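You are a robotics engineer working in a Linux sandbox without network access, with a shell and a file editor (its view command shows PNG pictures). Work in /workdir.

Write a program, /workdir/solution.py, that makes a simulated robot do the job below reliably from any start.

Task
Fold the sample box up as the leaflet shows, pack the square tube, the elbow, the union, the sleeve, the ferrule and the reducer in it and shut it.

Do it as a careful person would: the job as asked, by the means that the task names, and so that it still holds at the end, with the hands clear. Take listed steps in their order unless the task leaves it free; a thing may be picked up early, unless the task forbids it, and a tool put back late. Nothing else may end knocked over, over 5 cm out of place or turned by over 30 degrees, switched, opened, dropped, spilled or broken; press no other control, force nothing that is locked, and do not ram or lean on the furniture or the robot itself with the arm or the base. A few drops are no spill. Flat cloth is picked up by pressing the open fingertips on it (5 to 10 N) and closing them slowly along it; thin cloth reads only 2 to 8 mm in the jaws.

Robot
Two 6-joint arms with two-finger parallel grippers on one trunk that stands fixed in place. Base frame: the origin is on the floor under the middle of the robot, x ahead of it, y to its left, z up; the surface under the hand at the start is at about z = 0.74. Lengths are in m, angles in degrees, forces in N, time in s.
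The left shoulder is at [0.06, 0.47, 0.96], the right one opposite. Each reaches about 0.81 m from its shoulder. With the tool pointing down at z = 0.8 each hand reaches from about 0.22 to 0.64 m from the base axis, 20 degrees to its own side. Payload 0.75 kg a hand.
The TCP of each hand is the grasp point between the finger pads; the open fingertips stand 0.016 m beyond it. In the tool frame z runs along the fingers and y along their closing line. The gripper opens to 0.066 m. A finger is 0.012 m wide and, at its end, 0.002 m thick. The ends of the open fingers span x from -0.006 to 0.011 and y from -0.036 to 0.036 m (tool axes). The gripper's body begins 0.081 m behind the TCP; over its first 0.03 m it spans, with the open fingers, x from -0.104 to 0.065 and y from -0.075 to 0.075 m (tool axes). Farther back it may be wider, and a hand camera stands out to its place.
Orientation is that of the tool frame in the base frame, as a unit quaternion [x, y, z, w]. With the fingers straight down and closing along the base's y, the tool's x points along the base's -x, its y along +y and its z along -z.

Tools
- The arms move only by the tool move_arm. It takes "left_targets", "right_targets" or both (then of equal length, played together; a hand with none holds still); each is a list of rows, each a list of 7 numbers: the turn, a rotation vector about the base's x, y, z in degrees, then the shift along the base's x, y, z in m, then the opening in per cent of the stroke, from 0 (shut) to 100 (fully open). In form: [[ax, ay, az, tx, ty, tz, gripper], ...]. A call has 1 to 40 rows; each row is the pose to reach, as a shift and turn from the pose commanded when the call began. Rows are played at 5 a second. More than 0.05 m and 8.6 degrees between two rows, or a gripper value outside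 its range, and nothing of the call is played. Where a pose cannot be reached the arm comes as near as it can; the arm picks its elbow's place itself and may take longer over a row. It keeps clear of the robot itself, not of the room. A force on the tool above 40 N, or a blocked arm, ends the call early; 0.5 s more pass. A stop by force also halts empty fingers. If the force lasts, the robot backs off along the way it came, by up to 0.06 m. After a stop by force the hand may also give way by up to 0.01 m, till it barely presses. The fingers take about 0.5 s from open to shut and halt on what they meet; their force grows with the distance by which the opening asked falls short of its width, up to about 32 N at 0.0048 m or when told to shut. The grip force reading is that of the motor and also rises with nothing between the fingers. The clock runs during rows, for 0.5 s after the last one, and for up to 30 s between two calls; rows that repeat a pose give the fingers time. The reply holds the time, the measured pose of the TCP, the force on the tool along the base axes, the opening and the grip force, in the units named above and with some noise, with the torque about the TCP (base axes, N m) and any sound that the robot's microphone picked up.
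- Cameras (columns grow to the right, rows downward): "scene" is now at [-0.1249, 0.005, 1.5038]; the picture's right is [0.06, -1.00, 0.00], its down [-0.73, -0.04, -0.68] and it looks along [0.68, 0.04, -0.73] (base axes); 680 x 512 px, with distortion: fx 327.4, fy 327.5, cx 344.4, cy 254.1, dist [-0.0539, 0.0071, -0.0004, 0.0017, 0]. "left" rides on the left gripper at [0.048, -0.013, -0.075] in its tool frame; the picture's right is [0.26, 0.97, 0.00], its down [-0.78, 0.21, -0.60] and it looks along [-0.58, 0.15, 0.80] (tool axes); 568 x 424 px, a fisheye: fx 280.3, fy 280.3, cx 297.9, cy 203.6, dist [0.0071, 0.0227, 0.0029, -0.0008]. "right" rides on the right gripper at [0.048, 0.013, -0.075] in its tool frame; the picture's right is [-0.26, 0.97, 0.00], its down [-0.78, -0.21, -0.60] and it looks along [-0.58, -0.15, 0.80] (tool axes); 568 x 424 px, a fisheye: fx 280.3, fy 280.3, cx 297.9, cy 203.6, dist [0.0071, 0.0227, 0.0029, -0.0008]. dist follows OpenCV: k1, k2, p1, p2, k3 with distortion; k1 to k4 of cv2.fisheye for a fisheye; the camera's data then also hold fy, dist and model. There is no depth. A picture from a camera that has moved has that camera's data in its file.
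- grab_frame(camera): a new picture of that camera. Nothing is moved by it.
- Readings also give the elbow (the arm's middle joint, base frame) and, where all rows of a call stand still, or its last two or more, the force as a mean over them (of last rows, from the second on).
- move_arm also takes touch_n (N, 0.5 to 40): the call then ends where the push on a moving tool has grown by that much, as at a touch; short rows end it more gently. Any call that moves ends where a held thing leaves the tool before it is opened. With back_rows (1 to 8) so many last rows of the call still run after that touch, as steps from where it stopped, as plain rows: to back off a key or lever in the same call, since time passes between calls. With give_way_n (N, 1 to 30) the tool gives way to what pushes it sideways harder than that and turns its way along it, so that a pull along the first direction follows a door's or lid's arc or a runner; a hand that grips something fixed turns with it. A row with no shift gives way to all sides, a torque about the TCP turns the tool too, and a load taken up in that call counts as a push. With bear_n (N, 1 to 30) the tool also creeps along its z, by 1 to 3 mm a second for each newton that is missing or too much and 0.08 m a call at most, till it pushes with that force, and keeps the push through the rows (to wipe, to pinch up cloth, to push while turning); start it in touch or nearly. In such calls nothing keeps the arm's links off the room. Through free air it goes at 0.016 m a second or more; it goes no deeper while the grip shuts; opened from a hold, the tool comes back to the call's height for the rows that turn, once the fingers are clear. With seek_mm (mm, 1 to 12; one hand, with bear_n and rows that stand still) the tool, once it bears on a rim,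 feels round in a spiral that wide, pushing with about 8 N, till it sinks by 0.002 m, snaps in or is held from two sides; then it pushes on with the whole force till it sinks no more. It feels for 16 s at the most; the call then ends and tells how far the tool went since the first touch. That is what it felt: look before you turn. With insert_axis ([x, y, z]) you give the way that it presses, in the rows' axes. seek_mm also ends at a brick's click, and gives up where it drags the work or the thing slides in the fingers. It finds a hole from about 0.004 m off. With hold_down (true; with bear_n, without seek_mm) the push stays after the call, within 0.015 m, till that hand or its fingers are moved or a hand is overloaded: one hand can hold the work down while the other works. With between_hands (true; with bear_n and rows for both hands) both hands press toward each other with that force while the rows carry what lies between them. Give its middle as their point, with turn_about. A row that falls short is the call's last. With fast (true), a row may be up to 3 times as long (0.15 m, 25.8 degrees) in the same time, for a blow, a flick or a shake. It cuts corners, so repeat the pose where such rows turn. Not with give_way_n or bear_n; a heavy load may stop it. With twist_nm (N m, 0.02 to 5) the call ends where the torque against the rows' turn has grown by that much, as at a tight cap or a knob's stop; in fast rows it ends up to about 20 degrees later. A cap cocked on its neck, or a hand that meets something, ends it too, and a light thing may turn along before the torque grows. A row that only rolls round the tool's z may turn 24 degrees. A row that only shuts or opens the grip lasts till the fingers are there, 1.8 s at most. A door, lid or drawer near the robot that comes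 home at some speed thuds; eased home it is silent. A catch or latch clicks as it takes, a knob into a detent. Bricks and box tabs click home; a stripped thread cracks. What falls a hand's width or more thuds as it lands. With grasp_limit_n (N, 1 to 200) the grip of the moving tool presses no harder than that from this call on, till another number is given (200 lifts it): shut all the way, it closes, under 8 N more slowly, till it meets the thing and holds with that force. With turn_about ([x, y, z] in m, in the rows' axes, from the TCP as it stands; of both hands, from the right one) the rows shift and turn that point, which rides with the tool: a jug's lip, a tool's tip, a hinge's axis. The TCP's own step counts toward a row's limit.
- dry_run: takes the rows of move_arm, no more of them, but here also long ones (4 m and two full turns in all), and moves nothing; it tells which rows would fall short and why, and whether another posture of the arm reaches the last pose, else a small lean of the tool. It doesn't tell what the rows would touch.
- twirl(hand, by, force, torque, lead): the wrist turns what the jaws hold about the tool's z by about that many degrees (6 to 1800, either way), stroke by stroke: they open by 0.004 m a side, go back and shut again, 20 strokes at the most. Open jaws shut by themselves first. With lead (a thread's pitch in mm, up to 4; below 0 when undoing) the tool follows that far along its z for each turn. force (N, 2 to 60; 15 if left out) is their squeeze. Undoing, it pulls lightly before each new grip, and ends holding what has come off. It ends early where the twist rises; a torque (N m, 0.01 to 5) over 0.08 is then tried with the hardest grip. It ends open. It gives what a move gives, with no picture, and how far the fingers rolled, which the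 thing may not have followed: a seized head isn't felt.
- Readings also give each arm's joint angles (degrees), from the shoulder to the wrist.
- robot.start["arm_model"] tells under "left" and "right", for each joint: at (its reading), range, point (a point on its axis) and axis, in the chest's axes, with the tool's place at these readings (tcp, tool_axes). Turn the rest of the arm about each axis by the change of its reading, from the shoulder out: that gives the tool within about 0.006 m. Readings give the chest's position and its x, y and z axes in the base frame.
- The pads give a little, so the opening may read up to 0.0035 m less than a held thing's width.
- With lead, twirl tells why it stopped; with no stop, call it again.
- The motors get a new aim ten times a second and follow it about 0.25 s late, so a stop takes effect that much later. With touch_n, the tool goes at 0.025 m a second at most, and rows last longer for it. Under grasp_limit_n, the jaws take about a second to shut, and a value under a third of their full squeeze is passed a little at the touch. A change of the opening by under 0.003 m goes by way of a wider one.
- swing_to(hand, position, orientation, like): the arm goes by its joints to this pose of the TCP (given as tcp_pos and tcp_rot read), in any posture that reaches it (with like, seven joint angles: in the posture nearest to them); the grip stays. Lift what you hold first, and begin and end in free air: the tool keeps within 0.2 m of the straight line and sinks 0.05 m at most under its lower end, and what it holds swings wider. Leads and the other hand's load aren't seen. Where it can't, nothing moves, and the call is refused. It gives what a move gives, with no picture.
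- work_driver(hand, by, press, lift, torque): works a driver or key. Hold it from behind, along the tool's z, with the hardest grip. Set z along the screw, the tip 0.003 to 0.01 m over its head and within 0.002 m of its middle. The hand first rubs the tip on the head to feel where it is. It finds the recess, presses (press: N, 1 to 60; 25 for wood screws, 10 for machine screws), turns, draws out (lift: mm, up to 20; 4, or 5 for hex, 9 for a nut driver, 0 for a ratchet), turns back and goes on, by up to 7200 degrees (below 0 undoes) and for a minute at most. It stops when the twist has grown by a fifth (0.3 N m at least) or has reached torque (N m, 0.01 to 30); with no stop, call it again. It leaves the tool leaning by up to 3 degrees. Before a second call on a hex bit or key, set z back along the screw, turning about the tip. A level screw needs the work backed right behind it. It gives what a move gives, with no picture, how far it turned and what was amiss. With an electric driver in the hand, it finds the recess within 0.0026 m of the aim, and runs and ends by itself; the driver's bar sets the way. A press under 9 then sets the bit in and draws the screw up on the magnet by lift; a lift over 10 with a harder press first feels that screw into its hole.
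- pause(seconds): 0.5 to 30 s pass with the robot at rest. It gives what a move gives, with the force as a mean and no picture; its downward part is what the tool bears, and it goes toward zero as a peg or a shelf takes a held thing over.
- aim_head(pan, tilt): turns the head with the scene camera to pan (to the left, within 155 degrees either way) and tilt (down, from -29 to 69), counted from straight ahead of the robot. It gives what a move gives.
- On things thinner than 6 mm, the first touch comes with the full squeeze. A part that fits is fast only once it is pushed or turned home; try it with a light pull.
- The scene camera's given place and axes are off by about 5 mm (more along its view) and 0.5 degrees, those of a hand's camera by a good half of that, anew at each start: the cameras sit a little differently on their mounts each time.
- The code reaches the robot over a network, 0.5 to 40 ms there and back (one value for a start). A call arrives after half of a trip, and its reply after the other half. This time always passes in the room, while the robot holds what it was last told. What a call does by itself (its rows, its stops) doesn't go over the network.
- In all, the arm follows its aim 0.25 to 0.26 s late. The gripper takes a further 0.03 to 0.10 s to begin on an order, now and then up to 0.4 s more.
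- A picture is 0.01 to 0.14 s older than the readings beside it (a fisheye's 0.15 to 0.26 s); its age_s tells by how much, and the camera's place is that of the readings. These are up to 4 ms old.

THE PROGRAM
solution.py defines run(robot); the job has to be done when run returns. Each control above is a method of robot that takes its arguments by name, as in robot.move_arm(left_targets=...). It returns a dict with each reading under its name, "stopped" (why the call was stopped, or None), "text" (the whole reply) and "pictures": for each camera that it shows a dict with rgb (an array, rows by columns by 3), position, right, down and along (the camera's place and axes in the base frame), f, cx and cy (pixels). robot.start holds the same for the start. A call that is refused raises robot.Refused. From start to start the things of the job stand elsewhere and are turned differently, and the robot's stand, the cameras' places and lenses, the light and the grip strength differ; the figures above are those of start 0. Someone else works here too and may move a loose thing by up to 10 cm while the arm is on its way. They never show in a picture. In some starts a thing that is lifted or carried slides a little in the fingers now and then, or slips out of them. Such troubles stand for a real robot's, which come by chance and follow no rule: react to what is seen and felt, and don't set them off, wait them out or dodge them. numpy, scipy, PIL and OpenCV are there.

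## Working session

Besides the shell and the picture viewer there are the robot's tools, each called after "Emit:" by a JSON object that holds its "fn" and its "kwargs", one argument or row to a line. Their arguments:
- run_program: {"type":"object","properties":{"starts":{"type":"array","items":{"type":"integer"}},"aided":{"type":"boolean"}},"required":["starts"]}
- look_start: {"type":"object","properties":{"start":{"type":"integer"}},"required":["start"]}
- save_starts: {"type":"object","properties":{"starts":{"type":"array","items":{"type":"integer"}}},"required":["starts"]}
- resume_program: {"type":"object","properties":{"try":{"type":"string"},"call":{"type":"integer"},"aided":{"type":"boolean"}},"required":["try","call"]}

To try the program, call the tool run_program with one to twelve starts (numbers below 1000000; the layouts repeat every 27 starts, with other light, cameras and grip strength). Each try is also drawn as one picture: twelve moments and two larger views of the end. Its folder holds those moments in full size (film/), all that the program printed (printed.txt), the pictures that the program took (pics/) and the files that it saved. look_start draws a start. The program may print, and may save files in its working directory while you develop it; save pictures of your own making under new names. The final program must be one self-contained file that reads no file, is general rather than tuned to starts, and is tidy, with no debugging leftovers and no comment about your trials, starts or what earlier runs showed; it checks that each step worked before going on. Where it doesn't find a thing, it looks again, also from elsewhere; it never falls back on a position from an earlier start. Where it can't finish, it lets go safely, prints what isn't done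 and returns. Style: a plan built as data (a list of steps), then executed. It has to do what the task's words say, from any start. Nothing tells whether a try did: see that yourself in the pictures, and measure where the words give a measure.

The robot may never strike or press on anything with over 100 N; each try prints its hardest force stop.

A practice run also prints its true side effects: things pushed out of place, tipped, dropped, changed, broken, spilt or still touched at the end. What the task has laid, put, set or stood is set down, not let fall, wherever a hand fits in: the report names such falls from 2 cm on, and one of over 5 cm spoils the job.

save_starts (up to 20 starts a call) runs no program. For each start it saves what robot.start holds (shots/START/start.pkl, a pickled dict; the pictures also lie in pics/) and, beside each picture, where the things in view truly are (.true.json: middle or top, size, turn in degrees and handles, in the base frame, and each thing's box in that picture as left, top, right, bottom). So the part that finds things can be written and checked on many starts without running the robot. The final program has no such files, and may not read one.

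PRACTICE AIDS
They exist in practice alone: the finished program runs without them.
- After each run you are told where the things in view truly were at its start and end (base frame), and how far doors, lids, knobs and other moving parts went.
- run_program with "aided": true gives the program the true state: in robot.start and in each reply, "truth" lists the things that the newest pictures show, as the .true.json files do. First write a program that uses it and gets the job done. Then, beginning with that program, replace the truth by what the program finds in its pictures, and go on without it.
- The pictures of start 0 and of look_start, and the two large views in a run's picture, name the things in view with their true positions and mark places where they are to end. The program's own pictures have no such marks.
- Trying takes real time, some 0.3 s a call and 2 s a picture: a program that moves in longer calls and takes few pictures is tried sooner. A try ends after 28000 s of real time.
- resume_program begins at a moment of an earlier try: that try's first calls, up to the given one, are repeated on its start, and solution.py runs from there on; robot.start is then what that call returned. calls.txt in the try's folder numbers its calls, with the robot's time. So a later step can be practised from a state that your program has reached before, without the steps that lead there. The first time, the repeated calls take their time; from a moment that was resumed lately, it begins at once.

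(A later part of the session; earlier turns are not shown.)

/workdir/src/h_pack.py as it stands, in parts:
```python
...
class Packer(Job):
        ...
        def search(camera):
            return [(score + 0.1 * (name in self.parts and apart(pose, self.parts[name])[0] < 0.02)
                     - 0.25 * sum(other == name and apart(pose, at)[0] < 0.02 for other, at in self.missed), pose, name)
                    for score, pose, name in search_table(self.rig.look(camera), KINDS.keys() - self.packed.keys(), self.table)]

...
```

View /tmp/a.png

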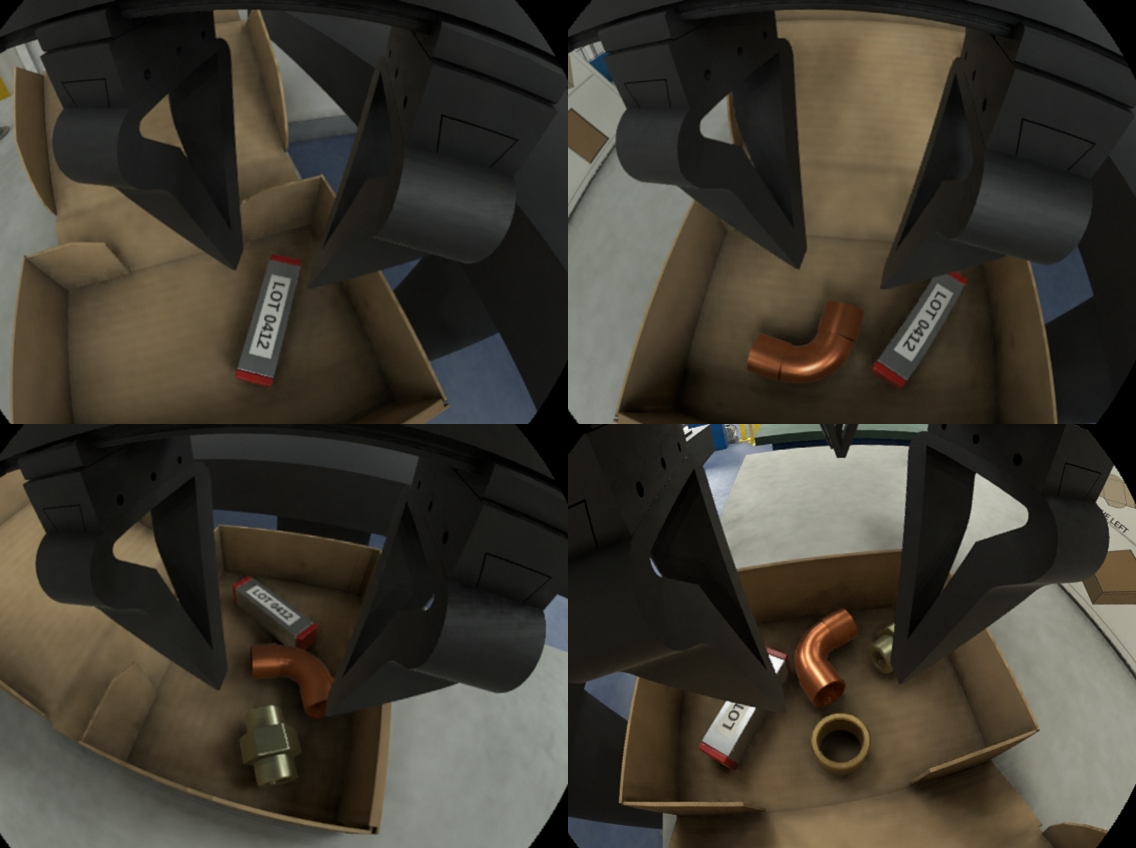

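```bash
cd /workdir; grep -h -o "rocks [0-9] clicks [0-9] \[[^]]*\]" runs/0[6-9]*/log.txt | sed 's/\[[0-9]* //' | sort | awk '{print}' | cut -c1-110 | awk '{c[$2" "$4]++} END{for(k in c) print k, c[k]}' | sort; echo; grep -o "rocks [0-9] clicks [013-9] \[[^]]*\]" runs/0[6-9]*/log.txt | cut -c1-170; echo; python3 - <<'E'
import re,glob
S=[]
for f in sorted(glob.glob('runs/0[7-9]*/log.txt')):
    for l in open(f):
        m=re.search(r'rocks (\d) clicks (\d).*front (\d+)\S* top (\d+)/?(\d*) inner (\d+)/?(\d*)',l)
        if m: S.append((int(m[3])+int(m[4])+int(m[6]),int(m[2]),int(m[1]),m[5],m[7],f))
S.sort(); print(len(S)); print(*S[:6],sep='\n'); print(*S[-4:],sep='\n')
E
grep -c click runs/09[0-8]*/log.txt | awk -F: '{c[$2]++} END{for(k in c) print k,c[k]}'; grep -h "click" runs/098_start2005/log.txt | cut -c1-200; sed -n 150,220p tools/dev.py
```

```text
1 2 7
2 2 35
3 2 10
5 2 2
6 2 3
7 0 1
9 2 1

runs/098_start2007/log.txt:rocks 7 clicks 0 [287 0.87 front 90/88 top 66/82 inner 85/66]

59
(223, 2, 3, '90', '89', 'runs/083_start9/log.txt')
(241, 0, 7, '82', '66', 'runs/098_start2007/log.txt')
(247, 2, 3, '88', '92', 'runs/089_start23/log.txt')
(260, 2, 2, '89', '91', 'runs/094_start126/log.txt')
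(261, 2, 1, '90', '89', 'runs/093_start108/log.txt')
(261, 2, 2, '88', '91', 'runs/083_start4/log.txt')
(267, 2, 2, '89', '90', 'runs/094_start123/log.txt')
(267, 2, 3, '89', '90', 'runs/098_start2000/log.txt')
(268, 2, 2, '87', '92', 'runs/094_start117/log.txt')
(268, 2, 3, '89', '92', 'runs/089_start13/log.txt')
0 15
1 1
2 36
  [302 move_arm] heard: click, click
11 307 S [267 0.82] DISPLACED S [274 0.79] [280 0.84] rocks 2 clicks 2 [307 0.87 front 90/90 top 72/91 inner 103/88]
SURVEY=Packer.survey
def survey(job):
    try: SURVEY(job)
    finally:
        if 'sights' in KEEP: surveyed(job,KEEP['sights'])
Packer.survey=survey
for step in PLAN:
    if step.action is SURVEY: step.action=survey
REFINE=refine_part
def refine_part(pic,kind,before,*a,**k):
    r=REFINE(pic,kind,before,*a,**k); KEEP['part']=(pic,)+tuple(r)+(before,); return r
SIGHT=Packer.sight
def sight(job,arm,name,*a):
    try: return SIGHT(job,arm,name,*a)
    finally: sighted(job,name,*KEEP['part'])
Packer.sight=sight
HOLD=Packer.check_hold
def check_hold(job):
    LOG.append(f'g{job.held[1].gap*1000:.0f}'); HOLD(job)
Packer.check_hold=check_hold
ATTEMPT=Step.attempt
Job.watched=()
def go(job,first=0,last=None,tries=4,onward=False):
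    global TRIES; TRIES=tries
    spy=job.rig.robot; att=ATTEMPT
    def attempt(step,job,again):
        try: att(step,job,again)
        finally: print(PLAN.index(step) if step in PLAN else '',spy.n,' '.join(LOG),file=open('log.txt','a')); LOG.clear()
    Step.attempt=attempt
    for i in range(first,len(PLAN) if last is None else last):
        n=[job.named(k,*PLAN[i].arguments[:1] or [0]) for k in PLAN[i].folds][:1]
        Job.watched=[k for k in spy.truth if n and short(k) in [mine(n[0])]+['inner']*(n[0]=='top')]
        if not carry_out(job,PLAN[i]):
            print('NOT DONE',PLAN[i].title)
            if not onward: return False
            job.let_go(); job.stand_by(job.front,job.rear)
        save(f's{i}_{spy.n}',job,spy)
    print('DONE t',spy.t); return True

def joints(job,a):
    g=a.solve(a.goal,a.q)[0]; c=a.invert(a.order,a.q)[0]
    print('     q',np.degrees(a.q).round().astype(int).tolist(),'q-goal',np.degrees(a.q-g).round(1).tolist(),'q-cmd',np.degrees(a.q-c).round(1).tolist(),'way',a.way.astype(int).tolist())

def pack_pic(p): return dict(png=cv2.imencode('.png',np.ascontiguousarray(p.rgb))[1].tobytes(),pose=p.pose,focal=p.focal,centre=p.centre,dist=p.dist,fisheye=p.fisheye,cast=p.cast)

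def true_pose(n,t):
    c=np.array(t['centre']); P=frame((c[0],c[1],TABLE))@turn(Z,t['yaw'])
    if n=='elbow': P=P@turn(Z,45)@frame((0,-.0105,0))
    return P
def part_report(job,n):
    t=job.rig.robot.truth[n]; d=inverse(job.parts[n])@true_pose(n,t)
    print('   ',n,'planned',(apply(inverse(job.box.pose),job.parts[n][:3,3])[:2]*1000).round(),round(bearing(job.parts[n][:3,0])),'true-planned',(true_pose(n,t)-job.parts[n])[:2,3]*1000,round(bearing(d[:3,0])) if KINDS[n].period else '','z',t['centre'][2],'tilt',t['tilt'],'age',job.rig.robot.n-t['call'])
def stepwise(job,every=1,names=('front wall','wall top','inner wall'),cam=None):
    mv=Rig.move; last=['']
    def move(rig,arm,ways,speed=.06,rest=1):
        for i in range(0,len(ways),every):
            mv(rig,arm,ways[i:i+every],speed,rest)
            rig.look(cam or arm.side); t=rig.robot.truth; sg=np.sign(arm.pose[:3,1]@job.toward(0,-1))
            tips=[(apply(inverse(job.box.pose),apply(arm.pose,TIP+Y*s*sg*arm.gap/2))[1:]*1000).round().astype(int).tolist() for s in (1,-1)]
            print(rig.robot.n,*tips,'d',(job.box.pose[:3,:3].T@(arm.pose-arm.goal)[:3,3]*1000)[1:].round().astype(int).tolist(),*[f"{short(n)[0]}{t[n]['now']:.0f}" for n in names if n in t and t[n]['call']==rig.robot.n],'c'*rig.clicks,file=open('steps.txt','a'))
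    Rig.move=move
    return lambda: setattr(Rig,'move',mv)
FEEL=Job.feel
def feel(job,arc,ways,direction):
    h=arc.hinge; c=FEEL(job,arc,ways,direction)
    print(job.rig.robot.n,'z' if direction[2] else 'o',f'{(arc.hinge-h)@direction*1000:.1f}','miss',f'{arc.miss()@arc.out*1000:.1f} {arc.miss()[2]*1000:.1f}','tip',(apply(inverse(job.box.pose),arc.tip+arc.miss())*1000).round(1),f'g{arc.arm.gap*1000:.0f}',arc.arm.force.round(),job.rig.other(arc.arm).force.round(),file=open('feel.txt','a')); return c
Job.feel=feel
MEET=Job.meet_edge
def meet(job,arc,down):
    m=MEET(job,arc,down)
    if not m: LOG.append('over')
```

```bash
cd /workdir; cat src/f_track.py; cat runs/098_start123/log.txt | cut -c1-250 | grep -n -A3 -B1 "^11"; grep -h "^1[125] " runs/083_start9/log.txt runs/089_start23/log.txt | cut -c1-200; grep -n "class Ground" -A22 src/*.py; cat tools/ed.py; cat exp/full.py
```

```text
# ---------------------------------------------------------------- following the box

def fit_box(pictures, box, doubts, spans):
    """Fits the box's place on the table and its creases to pictures, each of which may be a little off.

    doubts gives for each crease how many degrees it may differ from the angle that the box has now.
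    Gives the fitted box and, for each of its edge points in view, whether the pictures confirm it.
    """
    creases, guess = list(doubts), box
    box, size = Box(box.pose, box.angles), 6 + len(doubts)
    prior = 1 / np.r_[1e-4, 1e-4, 0.3, 0.05, 0.05, 1e-5, np.radians(list(doubts.values())),
                      np.tile([0.006] * 3 + [0.002] * 3, len(pictures))] ** 2
    errors = np.zeros((len(pictures), 6))
    for span in spans:
        matches = [match_edges(picture, Box(shifted(box.pose, error), box.angles), span * (1 if picture.fisheye else 0.4) + 1)
                   for picture, error in zip(pictures, errors)]
        for _ in range(3):
            state = np.r_[np.zeros(6), np.radians([box.angles[name] - guess.angles[name] for name in creases]), errors.ravel()]
            information, pull, fits = np.diag(prior), -prior * state, [[False]]
            for index, (picture, match) in enumerate(zip(pictures, matches)):
                if len(match[0]):
                    misfit, slopes = edge_equations(picture, Box(shifted(box.pose, errors[index]), box.angles), match, creases)
                    weight = match[4] / (1 + (misfit / (0.2 * span + 0.3)) ** 2) / (1 + 0.3 * span)
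                    columns = np.r_[:size, size + 6 * index + np.arange(6)]
                    slopes = np.hstack([slopes, slopes[:, :6]])
                    information[np.ix_(columns, columns)] += slopes.T @ (slopes * weight[:, None])
                    pull[columns] += slopes.T @ (weight * misfit)
                    fits.append((np.abs(misfit) < 1.5) & (match[4] > 0))
            step = np.linalg.solve(information, pull)
            box.pose = shifted(box.pose, step[:6] * [0, 0, 1, 1, 1, 0])
            box.angles |= {name: box.angles[name] + np.degrees(change) for name, change in zip(creases, step[6:])}
            errors += step[size:].reshape(-1, 6)
    return box, np.concatenate(fits)


def cover(pictures, box):
    """How many square centimetres of card the box's outline covers in the pictures, less what else it covers."""
    shares, total = np.linspace(0, 0.75, 4)[:, None], 0.0
    rims = [(corners[:, None] + shares * (np.roll(corners, -1, 0) - corners)[:, None]).reshape(-1, 3) for corners in box.corners().values()]
    for picture in pictures:
        brown = picture.brown[::2, ::2]
        mask = np.zeros(brown.shape, np.uint8)
        for rim in np.split(picture.project(np.vstack(rims)), np.cumsum([len(rim) for rim in rims[:-1]])):
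            cv2.fillPoly(mask, [np.round(rim * 8).astype(np.int32)], 1, shift=4)
        total += brown[mask > 0].sum() * (200 * apart(picture.pose, box.pose)[0] / picture.focal[0]) ** 2
    return total


def fit_creases(pictures, box, expected, spans):
    """Fits a box some of whose creases should have gone to new angles, but may have stayed or stopped on the way.

    Gives the box that the pictures bear out best and the share of its edges that they confirm.
    """
    old = {name: box.angles[name] for name in expected}
    guesses = [expected, old, {name: (old[name] + angle) / 2 for name, angle in expected.items()}]
    for angles in guesses[:2]:
        for name in [*expected] * min(len(expected), 2):
            angles = max((angles | {name: angle} for angle in (angles[name], *range(-30 * ("ear" in name), 121, 10))),
                         key=lambda angles: cover(pictures, box.changed(angles)) - abs(angles[name] - expected[name]) / 50)
        guesses.append(angles)
    fits = []
    for index, angles in enumerate(guesses):
        if all(any(abs(angles[name] - earlier[name]) > 12 for name in angles) for earlier in guesses[:index]):
            fitted, confirmed = fit_box(pictures, box.changed(angles), dict.fromkeys(NAMES[1:], 2.0) | dict.fromkeys(angles, 8.0), spans)
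            fits.append((cover(pictures, fitted) + 0.25 * confirmed.sum() - 0.4 * (~confirmed).sum() + 3 * (index == 0), fitted, confirmed.mean()))
    return max(fits, key=lambda fit: fit[0])[1:]
12-  [263 move_arm] stopped in row 1 (right hand): the force on the tool passed its limit at 40 N 
13:11 263 [259 0.82 Rside 86/86 Lside 85/85 Lfe 92/90 Lbe 90/91]
14-  [291 move_arm] stopped in row 2 (left hand): the held thing left the tool
15-  [314 move_arm] heard: click, click
16:11 323 [271 0.89 front 16/15 top 53/71 inner 20/1] S [277 0.84] [283 0.85] REFUSED rocks 5 clicks 2 [323 0.88 front 91/90 top 75/89 inner 99/90]
17-12 376 S [329 0.86] L L L L [376 0.90 moved 13 9 Lwing 92/92]
18-13 410 S [382 0.84] S [388 0.84] L [410 0.92 Rwing 92/92]
19-14 436 [424 0.90 flap 15/18] [436 0.90 flap 53/56]
11 251 [236 0.81 Rside 84/84 Lside 82/81 Lfe 92/90 Lbe 90/91]
11 276 [259 0.88 front 49/49 top 85/86 inner 16/12] [264 0.81]
11 319 [284 0.87 front 49/50 top 78/80 inner 21/17] [289 0.81] rocks 3 clicks 2 [319 0.90 front 90/90 top 71/90 inner 62/89]
12 338 [325 0.82] L
12 355 [343 0.87 Lwing 2] L
12 372 [360 0.87 Lwing 1] L
12 389 [377 0.87 Lwing 1] L
11 237 [217 0.82 Rside 85/84 Lside 79/79 Lfe 92/90 Lbe 93/92]
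11 238 
11 239 
11 280 [247 0.89 moved 26 3 front 52/51 top 10/47 inner 100/64] [252 0.80] rocks 3 clicks 2 [280 0.88 front 91/90 top 58/88 inner 98/92]
12 317 [286 0.84] L L [317 0.92 moved 5 6 Lwing 93/92]
15 411 [385 0.76] [391 0.80] [402 0.78 ERR 1mm 0deg t3 back 23 lid -4/-0] [411 0.85 back 29 lid 1/2]
src/f_parts.py:196:class Ground:
src/f_parts.py-197-    """For a few levels over the table, maps of the distance to the nearest thing that is higher than that."""
src/f_parts.py-198-
src/f_parts.py-199-    LEVELS, CELL, LOW = np.array([0.003, 0.01, 0.018, 0.026, 0.034]), 0.002, np.array([0.0, -0.8])
src/f_parts.py-200-
src/f_parts.py-201-    def __init__(self, pieces):
src/f_parts.py-202-        heights = np.zeros((500, 800), np.float32)
src/f_parts.py-203-        for piece in sorted(pieces, key=lambda piece: piece[:, 2].max()):
src/f_parts.py-204-            outline = cv2.convexHull(np.round((piece[:, :2] - self.LOW)[:, ::-1] / self.CELL * 16).astype(np.int32))
src/f_parts.py-205-            cv2.fillConvexPoly(heights, outline, float(piece[:, 2].max() - TABLE), shift=4)
src/f_parts.py-206-        self.maps = np.array([cv2.distanceTransform(np.uint8(heights <= level), cv2.DIST_L2, 5) for level in self.LEVELS])
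src/f_parts.py-207-
src/f_parts.py-208-    def room(self, points):
src/f_parts.py-209-        """How far each set of points keeps from all that stands here. Points above the box's walls are free."""
src/f_parts.py-210-        cells = np.clip(np.round((points[..., :2] - self.LOW) / self.CELL).astype(int), 0, np.array(self.maps.shape[1:]) - 1)
src/f_parts.py-211-        height = points[..., 2] - TABLE
src/f_parts.py-212-        level = np.maximum(np.searchsorted(self.LEVELS, height - 0.002) - 1, 0)
src/f_parts.py-213-        return np.where(height < 0.058, self.maps[level, cells[..., 0], cells[..., 1]] * self.CELL, 1).min(-1)
def sub(path,pairs):
    s=open(path).read()
    for a,b in pairs:
        assert a in s,(path,a)
        s=s.replace(a,b)
    open(path,'w').write(s)
def between(path,a,b,new):
    s=open(path).read(); i=s.index(a); j=s.index(b,i+1) if b else len(s); open(path,'w').write(s[:i]+new+s[j:])
def run(robot):
    spy=Spy(robot); job=Packer(spy); watch(job.rig)
    MUTE.update('l r Rbe Lbe Rfe Lfe Rside Lside'.split())
    shove=Job.shove
    def logged(job,target,height): LOG.append('S'); shove(job,target,height)
    Job.shove=logged
    go(job,tries=TRIES)
    carry_out(job, Step("let go", Packer.let_go))
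    carry_out(job, Step("take the hands away", Job.park))
```

```bash
cd /workdir; grep -l "not in the fingers" runs/0[7-9]*/printed.txt; grep -h "not in the fingers\|not where it should" runs/0[7-9]*/printed.txt | sort | uniq -c; ls -d runs/0[7-9]* | wc -l; sed -n 1,194p src/f_parts.py
```

```text
runs/089_start14/printed.txt
runs/093_start24/printed.txt
runs/094_start123/printed.txt
runs/095_start1028/printed.txt
      3 make room for folding: the square tube is not in the fingers
      1 make room for folding: the union is not where it should be
      3 pack the reducer: the reducer is not where it should be
      1 pack the square tube: the square tube is not in the fingers
      8 pack the square tube: the square tube is not where it should be
119


# ---------------------------------------------------------------- the parts

def ring(centre, axis, radius, corners=24, phase=0.0):
    """The corners of a regular polygon round an axis that is level or upright."""
    first = X if abs(axis[2]) > 0.9 else np.cross(Z, axis)
    angles = np.radians(phase + np.arange(corners) * 360 / corners)[:, None]
    return np.add(centre, radius * (first * np.cos(angles) + np.cross(axis, first) * np.sin(angles)))


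def turned(*profile):
    """The rings of an upright round part, from pairs of height and radius."""
    return [ring(Z * height, Z, radius) for height, radius in profile]


def bent_pipe(bend, socket):
    stations = [(-45, -socket), (-45, -socket / 2), *((angle, 0) for angle in range(-45, 46, 15)), (45, socket / 2), (45, socket)]
    return [ring(bend * (Y + heading(angle - 90)) + heading(angle) * more + Z * 0.012, heading(angle), 0.0115, 16)
            for angle, more in stations]


LEANS = (0, 7, 14, 21, 29, 37, 45, 52)
SKEWS = (0, -15, 15, -30, 30)


class Grip:
    """A place to grip a part, with y along the jaws' closing line: how the hand may lean there, by which angles
    the closing jaws may turn the part, and what speaks against it."""

    def __init__(self, x=0.0, y=0.0, yaw=0.0, leans=LEANS, skews=(0,), cost=0.0):
        self.pose, self.leans, self.skews, self.cost = frame((x, y, 0)) @ turn(Z, yaw), leans, skews, cost


# The tube is taken by its end only where its middle is out of reach.
TUBE_GRIPS = [Grip(skews=SKEWS), Grip(-0.033, leans=LEANS[-2:], skews=SKEWS, cost=10)]
# The elbow is best taken by a straight end: in its bend a finger can get wedged.
ELBOW_GRIPS = ([Grip(0.024 * end, 0.013, 90 - 45 * end + yaw, leans) for end in (-1, 1) for yaw, leans in ((180, LEANS), (0, LEANS[:3]))]
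               + [Grip(yaw=yaw, skews=SKEWS, cost=25) for yaw in (0, 180)])


class Kind:
    """A kind of part. Its frame lies on the table under its middle.

    rings are cross sections that span its shape; after a turn by period it looks the same (0 if it is round).
    The jaws meet its width with the fingertips at height. Each colour of its palette is given like PLAIN's.
    It shows the colour of its mark on each of the marked sets of rings.
    """

    def __init__(self, rings, period, width, height, palette, mark=None, marked=(), grips=None):
        self.rings, self.period, self.width, self.height, self.palette = rings, period, width, height, palette
        self.points, self.mark, self.marked = np.vstack(rings), mark or palette[0], marked
        self.grips = grips or [Grip(skews=SKEWS if period else (0,))]

    def pieces(self, pose):
        """The part as convex pieces, each given by its corners."""
        return [apply(pose, np.vstack(pair)) for pair in zip(self.rings, self.rings[1:])]

    def opening(self, spare):
        return min(self.width + spare, STROKE)

    def yaws(self, step):
        return np.arange(0, self.period or 1, step)


def square(x):
    return ring((x, 0, 0.01), X, 0.0141, 4, 45)


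# Colours against the table's: log red/green, log green/blue, log brightness, and how far each may stray.
PLAIN = [((0, 0, -0.08), (0.05, 0.06, 0.22)), ((0.18, 0.23, -0.15), (0.05, 0.06, 0.4))]
SURE = 0.62
BORE = ((0.03, 0.05, -2.3), (0.2, 0.25, 0.8))
KINDS = {
    "square tube": Kind([square(x) for x in np.linspace(-0.04, 0.04, 17)], 180, 0.02, 0.005,
                        [((0.85, 0.05, -0.7), (0.38, 0.14, 0.7)), ((0, -0.03, 0.25), (0.06, 0.06, 0.3)), ((0, -0.04, -0.6), (0.06, 0.06, 0.35))],
                        None, [np.vstack([square(x), square(x * 0.88)]) for x in (-0.04, 0.04)], TUBE_GRIPS),
    "elbow": Kind(bent_pipe(0.027, 0.017), 360, 0.024, 0.004, [((0.5, 0.38, -0.55), (0.14, 0.14, 0.6))], grips=ELBOW_GRIPS),
    "union": Kind([ring((x, 0, 0.015), X, *((0.0173, 6) if abs(x) < 0.0075 else (0.0105, 16)))
                   for x in (-0.022, -0.015, -0.008, -0.007, 0, 0.007, 0.008, 0.015, 0.022)], 180, 0.034, 0.006,
                  [((0.02, 0.21, -0.5), (0.05, 0.08, 0.6)), ((0, 0.05, 0.45), (0.05, 0.08, 0.2))]),
    "sleeve": Kind(turned((0, 0.0165), (0.01, 0.0165), (0.02, 0.0165)), 0, 0.033, 0.005,
                   [((0.18, 0.45, -0.75), (0.07, 0.15, 0.4)), ((0.1, 0.25, -1.8), (0.1, 0.15, 0.6))]),
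    "ferrule": Kind(turned((0, 0.0252), (0.003, 0.0252), (0.0075, 0.0127), (0.0215, 0.0127)), 0, 0.0254, 0.01,
                    [((0, -0.03, -0.6), (0.05, 0.06, 0.3))], BORE, turned((0.0215, 0.008))),
    "reducer": Kind(turned((0, 0.0212), (0.006, 0.0212), (0.015, 0.0173), (0.024, 0.0134), (0.03, 0.0134)), 0, 0.042, 0.002,
                    [((0, -0.03, -1.4), (0.06, 0.09, 0.3)), ((0, 0, -2.3), (0.15, 0.2, 0.7))]),
}


def find_table(picture):
    """The corners of the table's top as far as the arms work on it: the near right one and the far left one."""
    def edge(first, way, length, beside, otherwise):
        steps = np.arange(0, length, 0.004)
        places = np.array([*first, TABLE]) + steps[:, None] * way + np.linspace(-1, 1, 61)[:, None, None] * beside
        light = picture.sample(picture.light, picture.project(places))
        drops = np.flatnonzero(np.median(light[:, :-2] - light[:, 2:], 0) > 0.12)
        return np.abs(first @ way[:2] + steps[drops[0] + 1]) if len(drops) else otherwise

    return np.array([(edge((0.36, 0), -X, 0.16, 0.5 * Y, 0.22), -edge((0.45, -0.45), -Y, 0.33, 0.12 * X, 0.6)),
                     (0.8, edge((0.45, 0.45), Y, 0.33, 0.12 * X, 0.6))])


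class TopView:
    """A square of a picture laid out as seen from above, with its colours taken against those of the table."""

    def __init__(self, picture, centre, half, cell, height=0.01):
        self.eye, self.cell, self.level = picture.pose[:3, 3], cell, TABLE + height
        steps = np.arange(-int(half / cell), int(half / cell) + 1) * cell
        self.places = np.stack(np.broadcast_arrays(centre[0] + steps[:, None], centre[1] + steps, self.level), -1)
        pixels = picture.project(self.places)
        self.colours = np.stack([picture.sample(layer, pixels) for layer in picture.colours], -1).astype(np.float32)
        light, shown = self.colours[..., 2], picture.sample(picture.hidden, pixels, 1.0) < 0.5
        ground = np.where(shown, light, np.median(light[shown]) if shown.any() else 0).astype(np.float32)
        light -= cv2.resize(median_filter(cv2.resize(ground, None, fx=cell / 0.01, fy=cell / 0.01), 13), light.shape)
        self.edges = edge_field(self.colours * np.float32([2, 2, 1]), 0.05)

    def likeness(self, palette):
        return np.max([np.exp(-0.5 * (((self.colours - colour) / stray) ** 2).sum(-1)) for colour, stray in palette], 0)

    def template(self, kind, pose):
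        """The part's area less its surroundings, its marks and the edges that it shows."""
        reach = int(0.058 / self.cell)

        def shadow(pieces):
            mask = np.zeros((2 * reach + 1,) * 2, np.uint8)
            for piece in pieces:
                sight = piece - self.eye
                spots = (self.eye + sight * ((self.level - self.eye[2]) / sight[:, 2:]) - pose[:3, 3]) / self.cell + reach
                cv2.fillConvexPoly(mask, cv2.convexHull(np.round(spots[:, 1::-1] * 16).astype(np.int32)), 1, shift=4)
            return gaussian_filter(mask.astype(np.float32), 0.8)

        area = shadow(kind.pieces(pose))
        rim = gaussian_filter(area, 0.005 / self.cell) * (1 - area)
        marks = shadow([apply(pose, piece) for piece in kind.marked]) if kind.marked else area
        edges = edge_field(area[..., None], 0.3) + (0 if kind.period else edge_field(shadow([apply(pose, kind.rings[-1])])[..., None], 0.3))
        return np.dstack([0.8 * area / area.sum() - 0.6 * rim / rim.sum(), 0.4 * (len(kind.marked) or 1) * (marks / marks.sum() - rim / rim.sum()),
                          0.6 * edges / np.linalg.norm(edges, axis=2).sum()])

    def match(self, kind, yaws, allowed):
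        """The score and pose of the best fit of a part, among these turns and the allowed places."""
        image = np.dstack([self.likeness(kind.palette) - self.likeness(PLAIN), self.likeness([kind.mark]), self.edges]).astype(np.float32)
        middle, best = self.places[len(image) // 2, len(image) // 2] * (1, 1, 0) + Z * TABLE, (-np.inf, None)
        for yaw in yaws:
            template = self.template(kind, frame(middle) @ turn(Z, yaw)).astype(np.float32)
            scores = cv2.matchTemplate(cv2.copyMakeBorder(image, *[len(template) // 2] * 4, cv2.BORDER_REPLICATE), template, cv2.TM_CCORR)
            scores = np.where(allowed, scores, -9)
            spot = np.unravel_index(scores.argmax(), scores.shape)
            if scores[spot] > best[0]:
                best = (scores[spot], frame([*self.places[spot][:2], TABLE]) @ turn(Z, yaw))
        return best

    def within(self, place, distance):
        return np.linalg.norm(self.places[..., :2] - place[:2], axis=2) < distance


def edge_field(image, soft):
    """Strength (up to 1) and doubled direction of the edges in an image of several layers."""
    down, right = np.gradient(image, axis=(0, 1))
    return np.stack([(down * down - right * right).sum(-1), 2 * (down * right).sum(-1)], -1) / (
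        (down * down + right * right).sum(-1, keepdims=True) + soft ** 2)


def refine_part(picture, kind, pose, distance):
    """Fits a part closely within some distance of a pose. Gives the score and the pose."""
    fine = 0.0008 if picture.fisheye else 0.0015
    for cell, span, yaws in ((0.002, distance, kind.yaws(15)), (fine, 0.008, np.linspace(-12, 12, 9) if kind.period else [0])):
        view = TopView(picture, pose[:3, 3], span + 0.07, cell)
        score, pose = view.match(kind, np.add(yaws, bearing(pose[:3, 0])), view.within(pose[:3, 3], span))
    return score, pose


def search_table(picture, names, table):
    """Looks for parts all over the table. Gives what it sees as score, pose and name."""
    sights = []
    for view in (TopView(picture, (0.5, y), 0.4, 0.003) for y in (-0.36, 0.36)):
        for name in names:
            allowed = ((view.places[..., :2] > table[0] + 0.008) & (view.places[..., :2] < table[1] - 0.008)).all(2)
            for _ in range(2):
                score, pose = view.match(KINDS[name], KINDS[name].yaws(30), allowed)
                allowed = allowed & ~view.within(pose[:3, 3], 0.04)
                if score > 0.25:
                    sights.append((*refine_part(picture, KINDS[name], pose, 0.012), name))
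    return sights


def best_sights(sights, known=()):
    """The pose of each part that was seen for sure, no two of them in one place."""
    found = dict(known)
    for score, pose, name in sorted(sights, key=lambda sight: -sight[0]):
        if score > SURE and name not in found and all(apart(pose, other)[0] > 0.028 for other in found.values()):
            found[name] = pose
    return found
```

```bash
cd /workdir; grep -c "not where it should" runs/0[7-9]*/printed.txt | grep -v ":0"; for f in $(grep -l "square tube is not where" runs/0[7-9]*/printed.txt); do d=$(dirname $f); echo $d; grep "^17 " $d/log.txt | cut -c1-220; done
```

```text
runs/089_start11/printed.txt:4
runs/089_start18/printed.txt:1
runs/089_start23/printed.txt:4
runs/098_start2007/printed.txt:3
runs/089_start11
17 456 (456 squ 0.55 d1 e4)
17 464 [460 0.87] <462 squ 0.69 e4 elb 1.26 e6 uni 1.20 e5 sle 1.31 e4 fer 1.15 e3 red 1.58 e3> (464 squ 0.55 d1 e5)
17 475 [468 0.87 back 30/28] <473 squ 0.68 e796/-88 elb 1.27 e6 uni 1.18 e5 sle 1.30 e4 fer 1.17 e3 red 1.55 e3> (475 squ 0.32 d47 e750/-16)
17 486 [479 0.89] <484 squ 0.65 e814/-88 elb 1.26 e6 uni 1.19 e5 sle 1.30 e4 fer 1.16 e4 red 1.56 e3> (486 squ 0.30 d42 e855)
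runs/089_start23
17 415 (415 squ 0.61 d3 e1)
17 423 [419 0.84] <421 squ 0.70 e4 elb 1.20 e5 uni 1.36 e3 sle 1.13 e2 fer 0.94 e3 red 1.65 e3> (423 squ 0.61 d6 e2)
17 434 [427 0.86] <432 squ 0.79 e857/25 elb 1.20 e5 uni 1.38 e3 sle 1.12 e1 fer 0.94 e3 red 1.64 e3> (434 squ 0.16 d47 e901/-74)
17 445 [438 0.86 back 29/28] <443 squ 0.81 e735/28 elb 1.20 e4 uni 1.37 e3 sle 1.13 e1 fer 0.96 e2 red 1.66 e3> (445 squ 0.26 d48 e783/-74)
```

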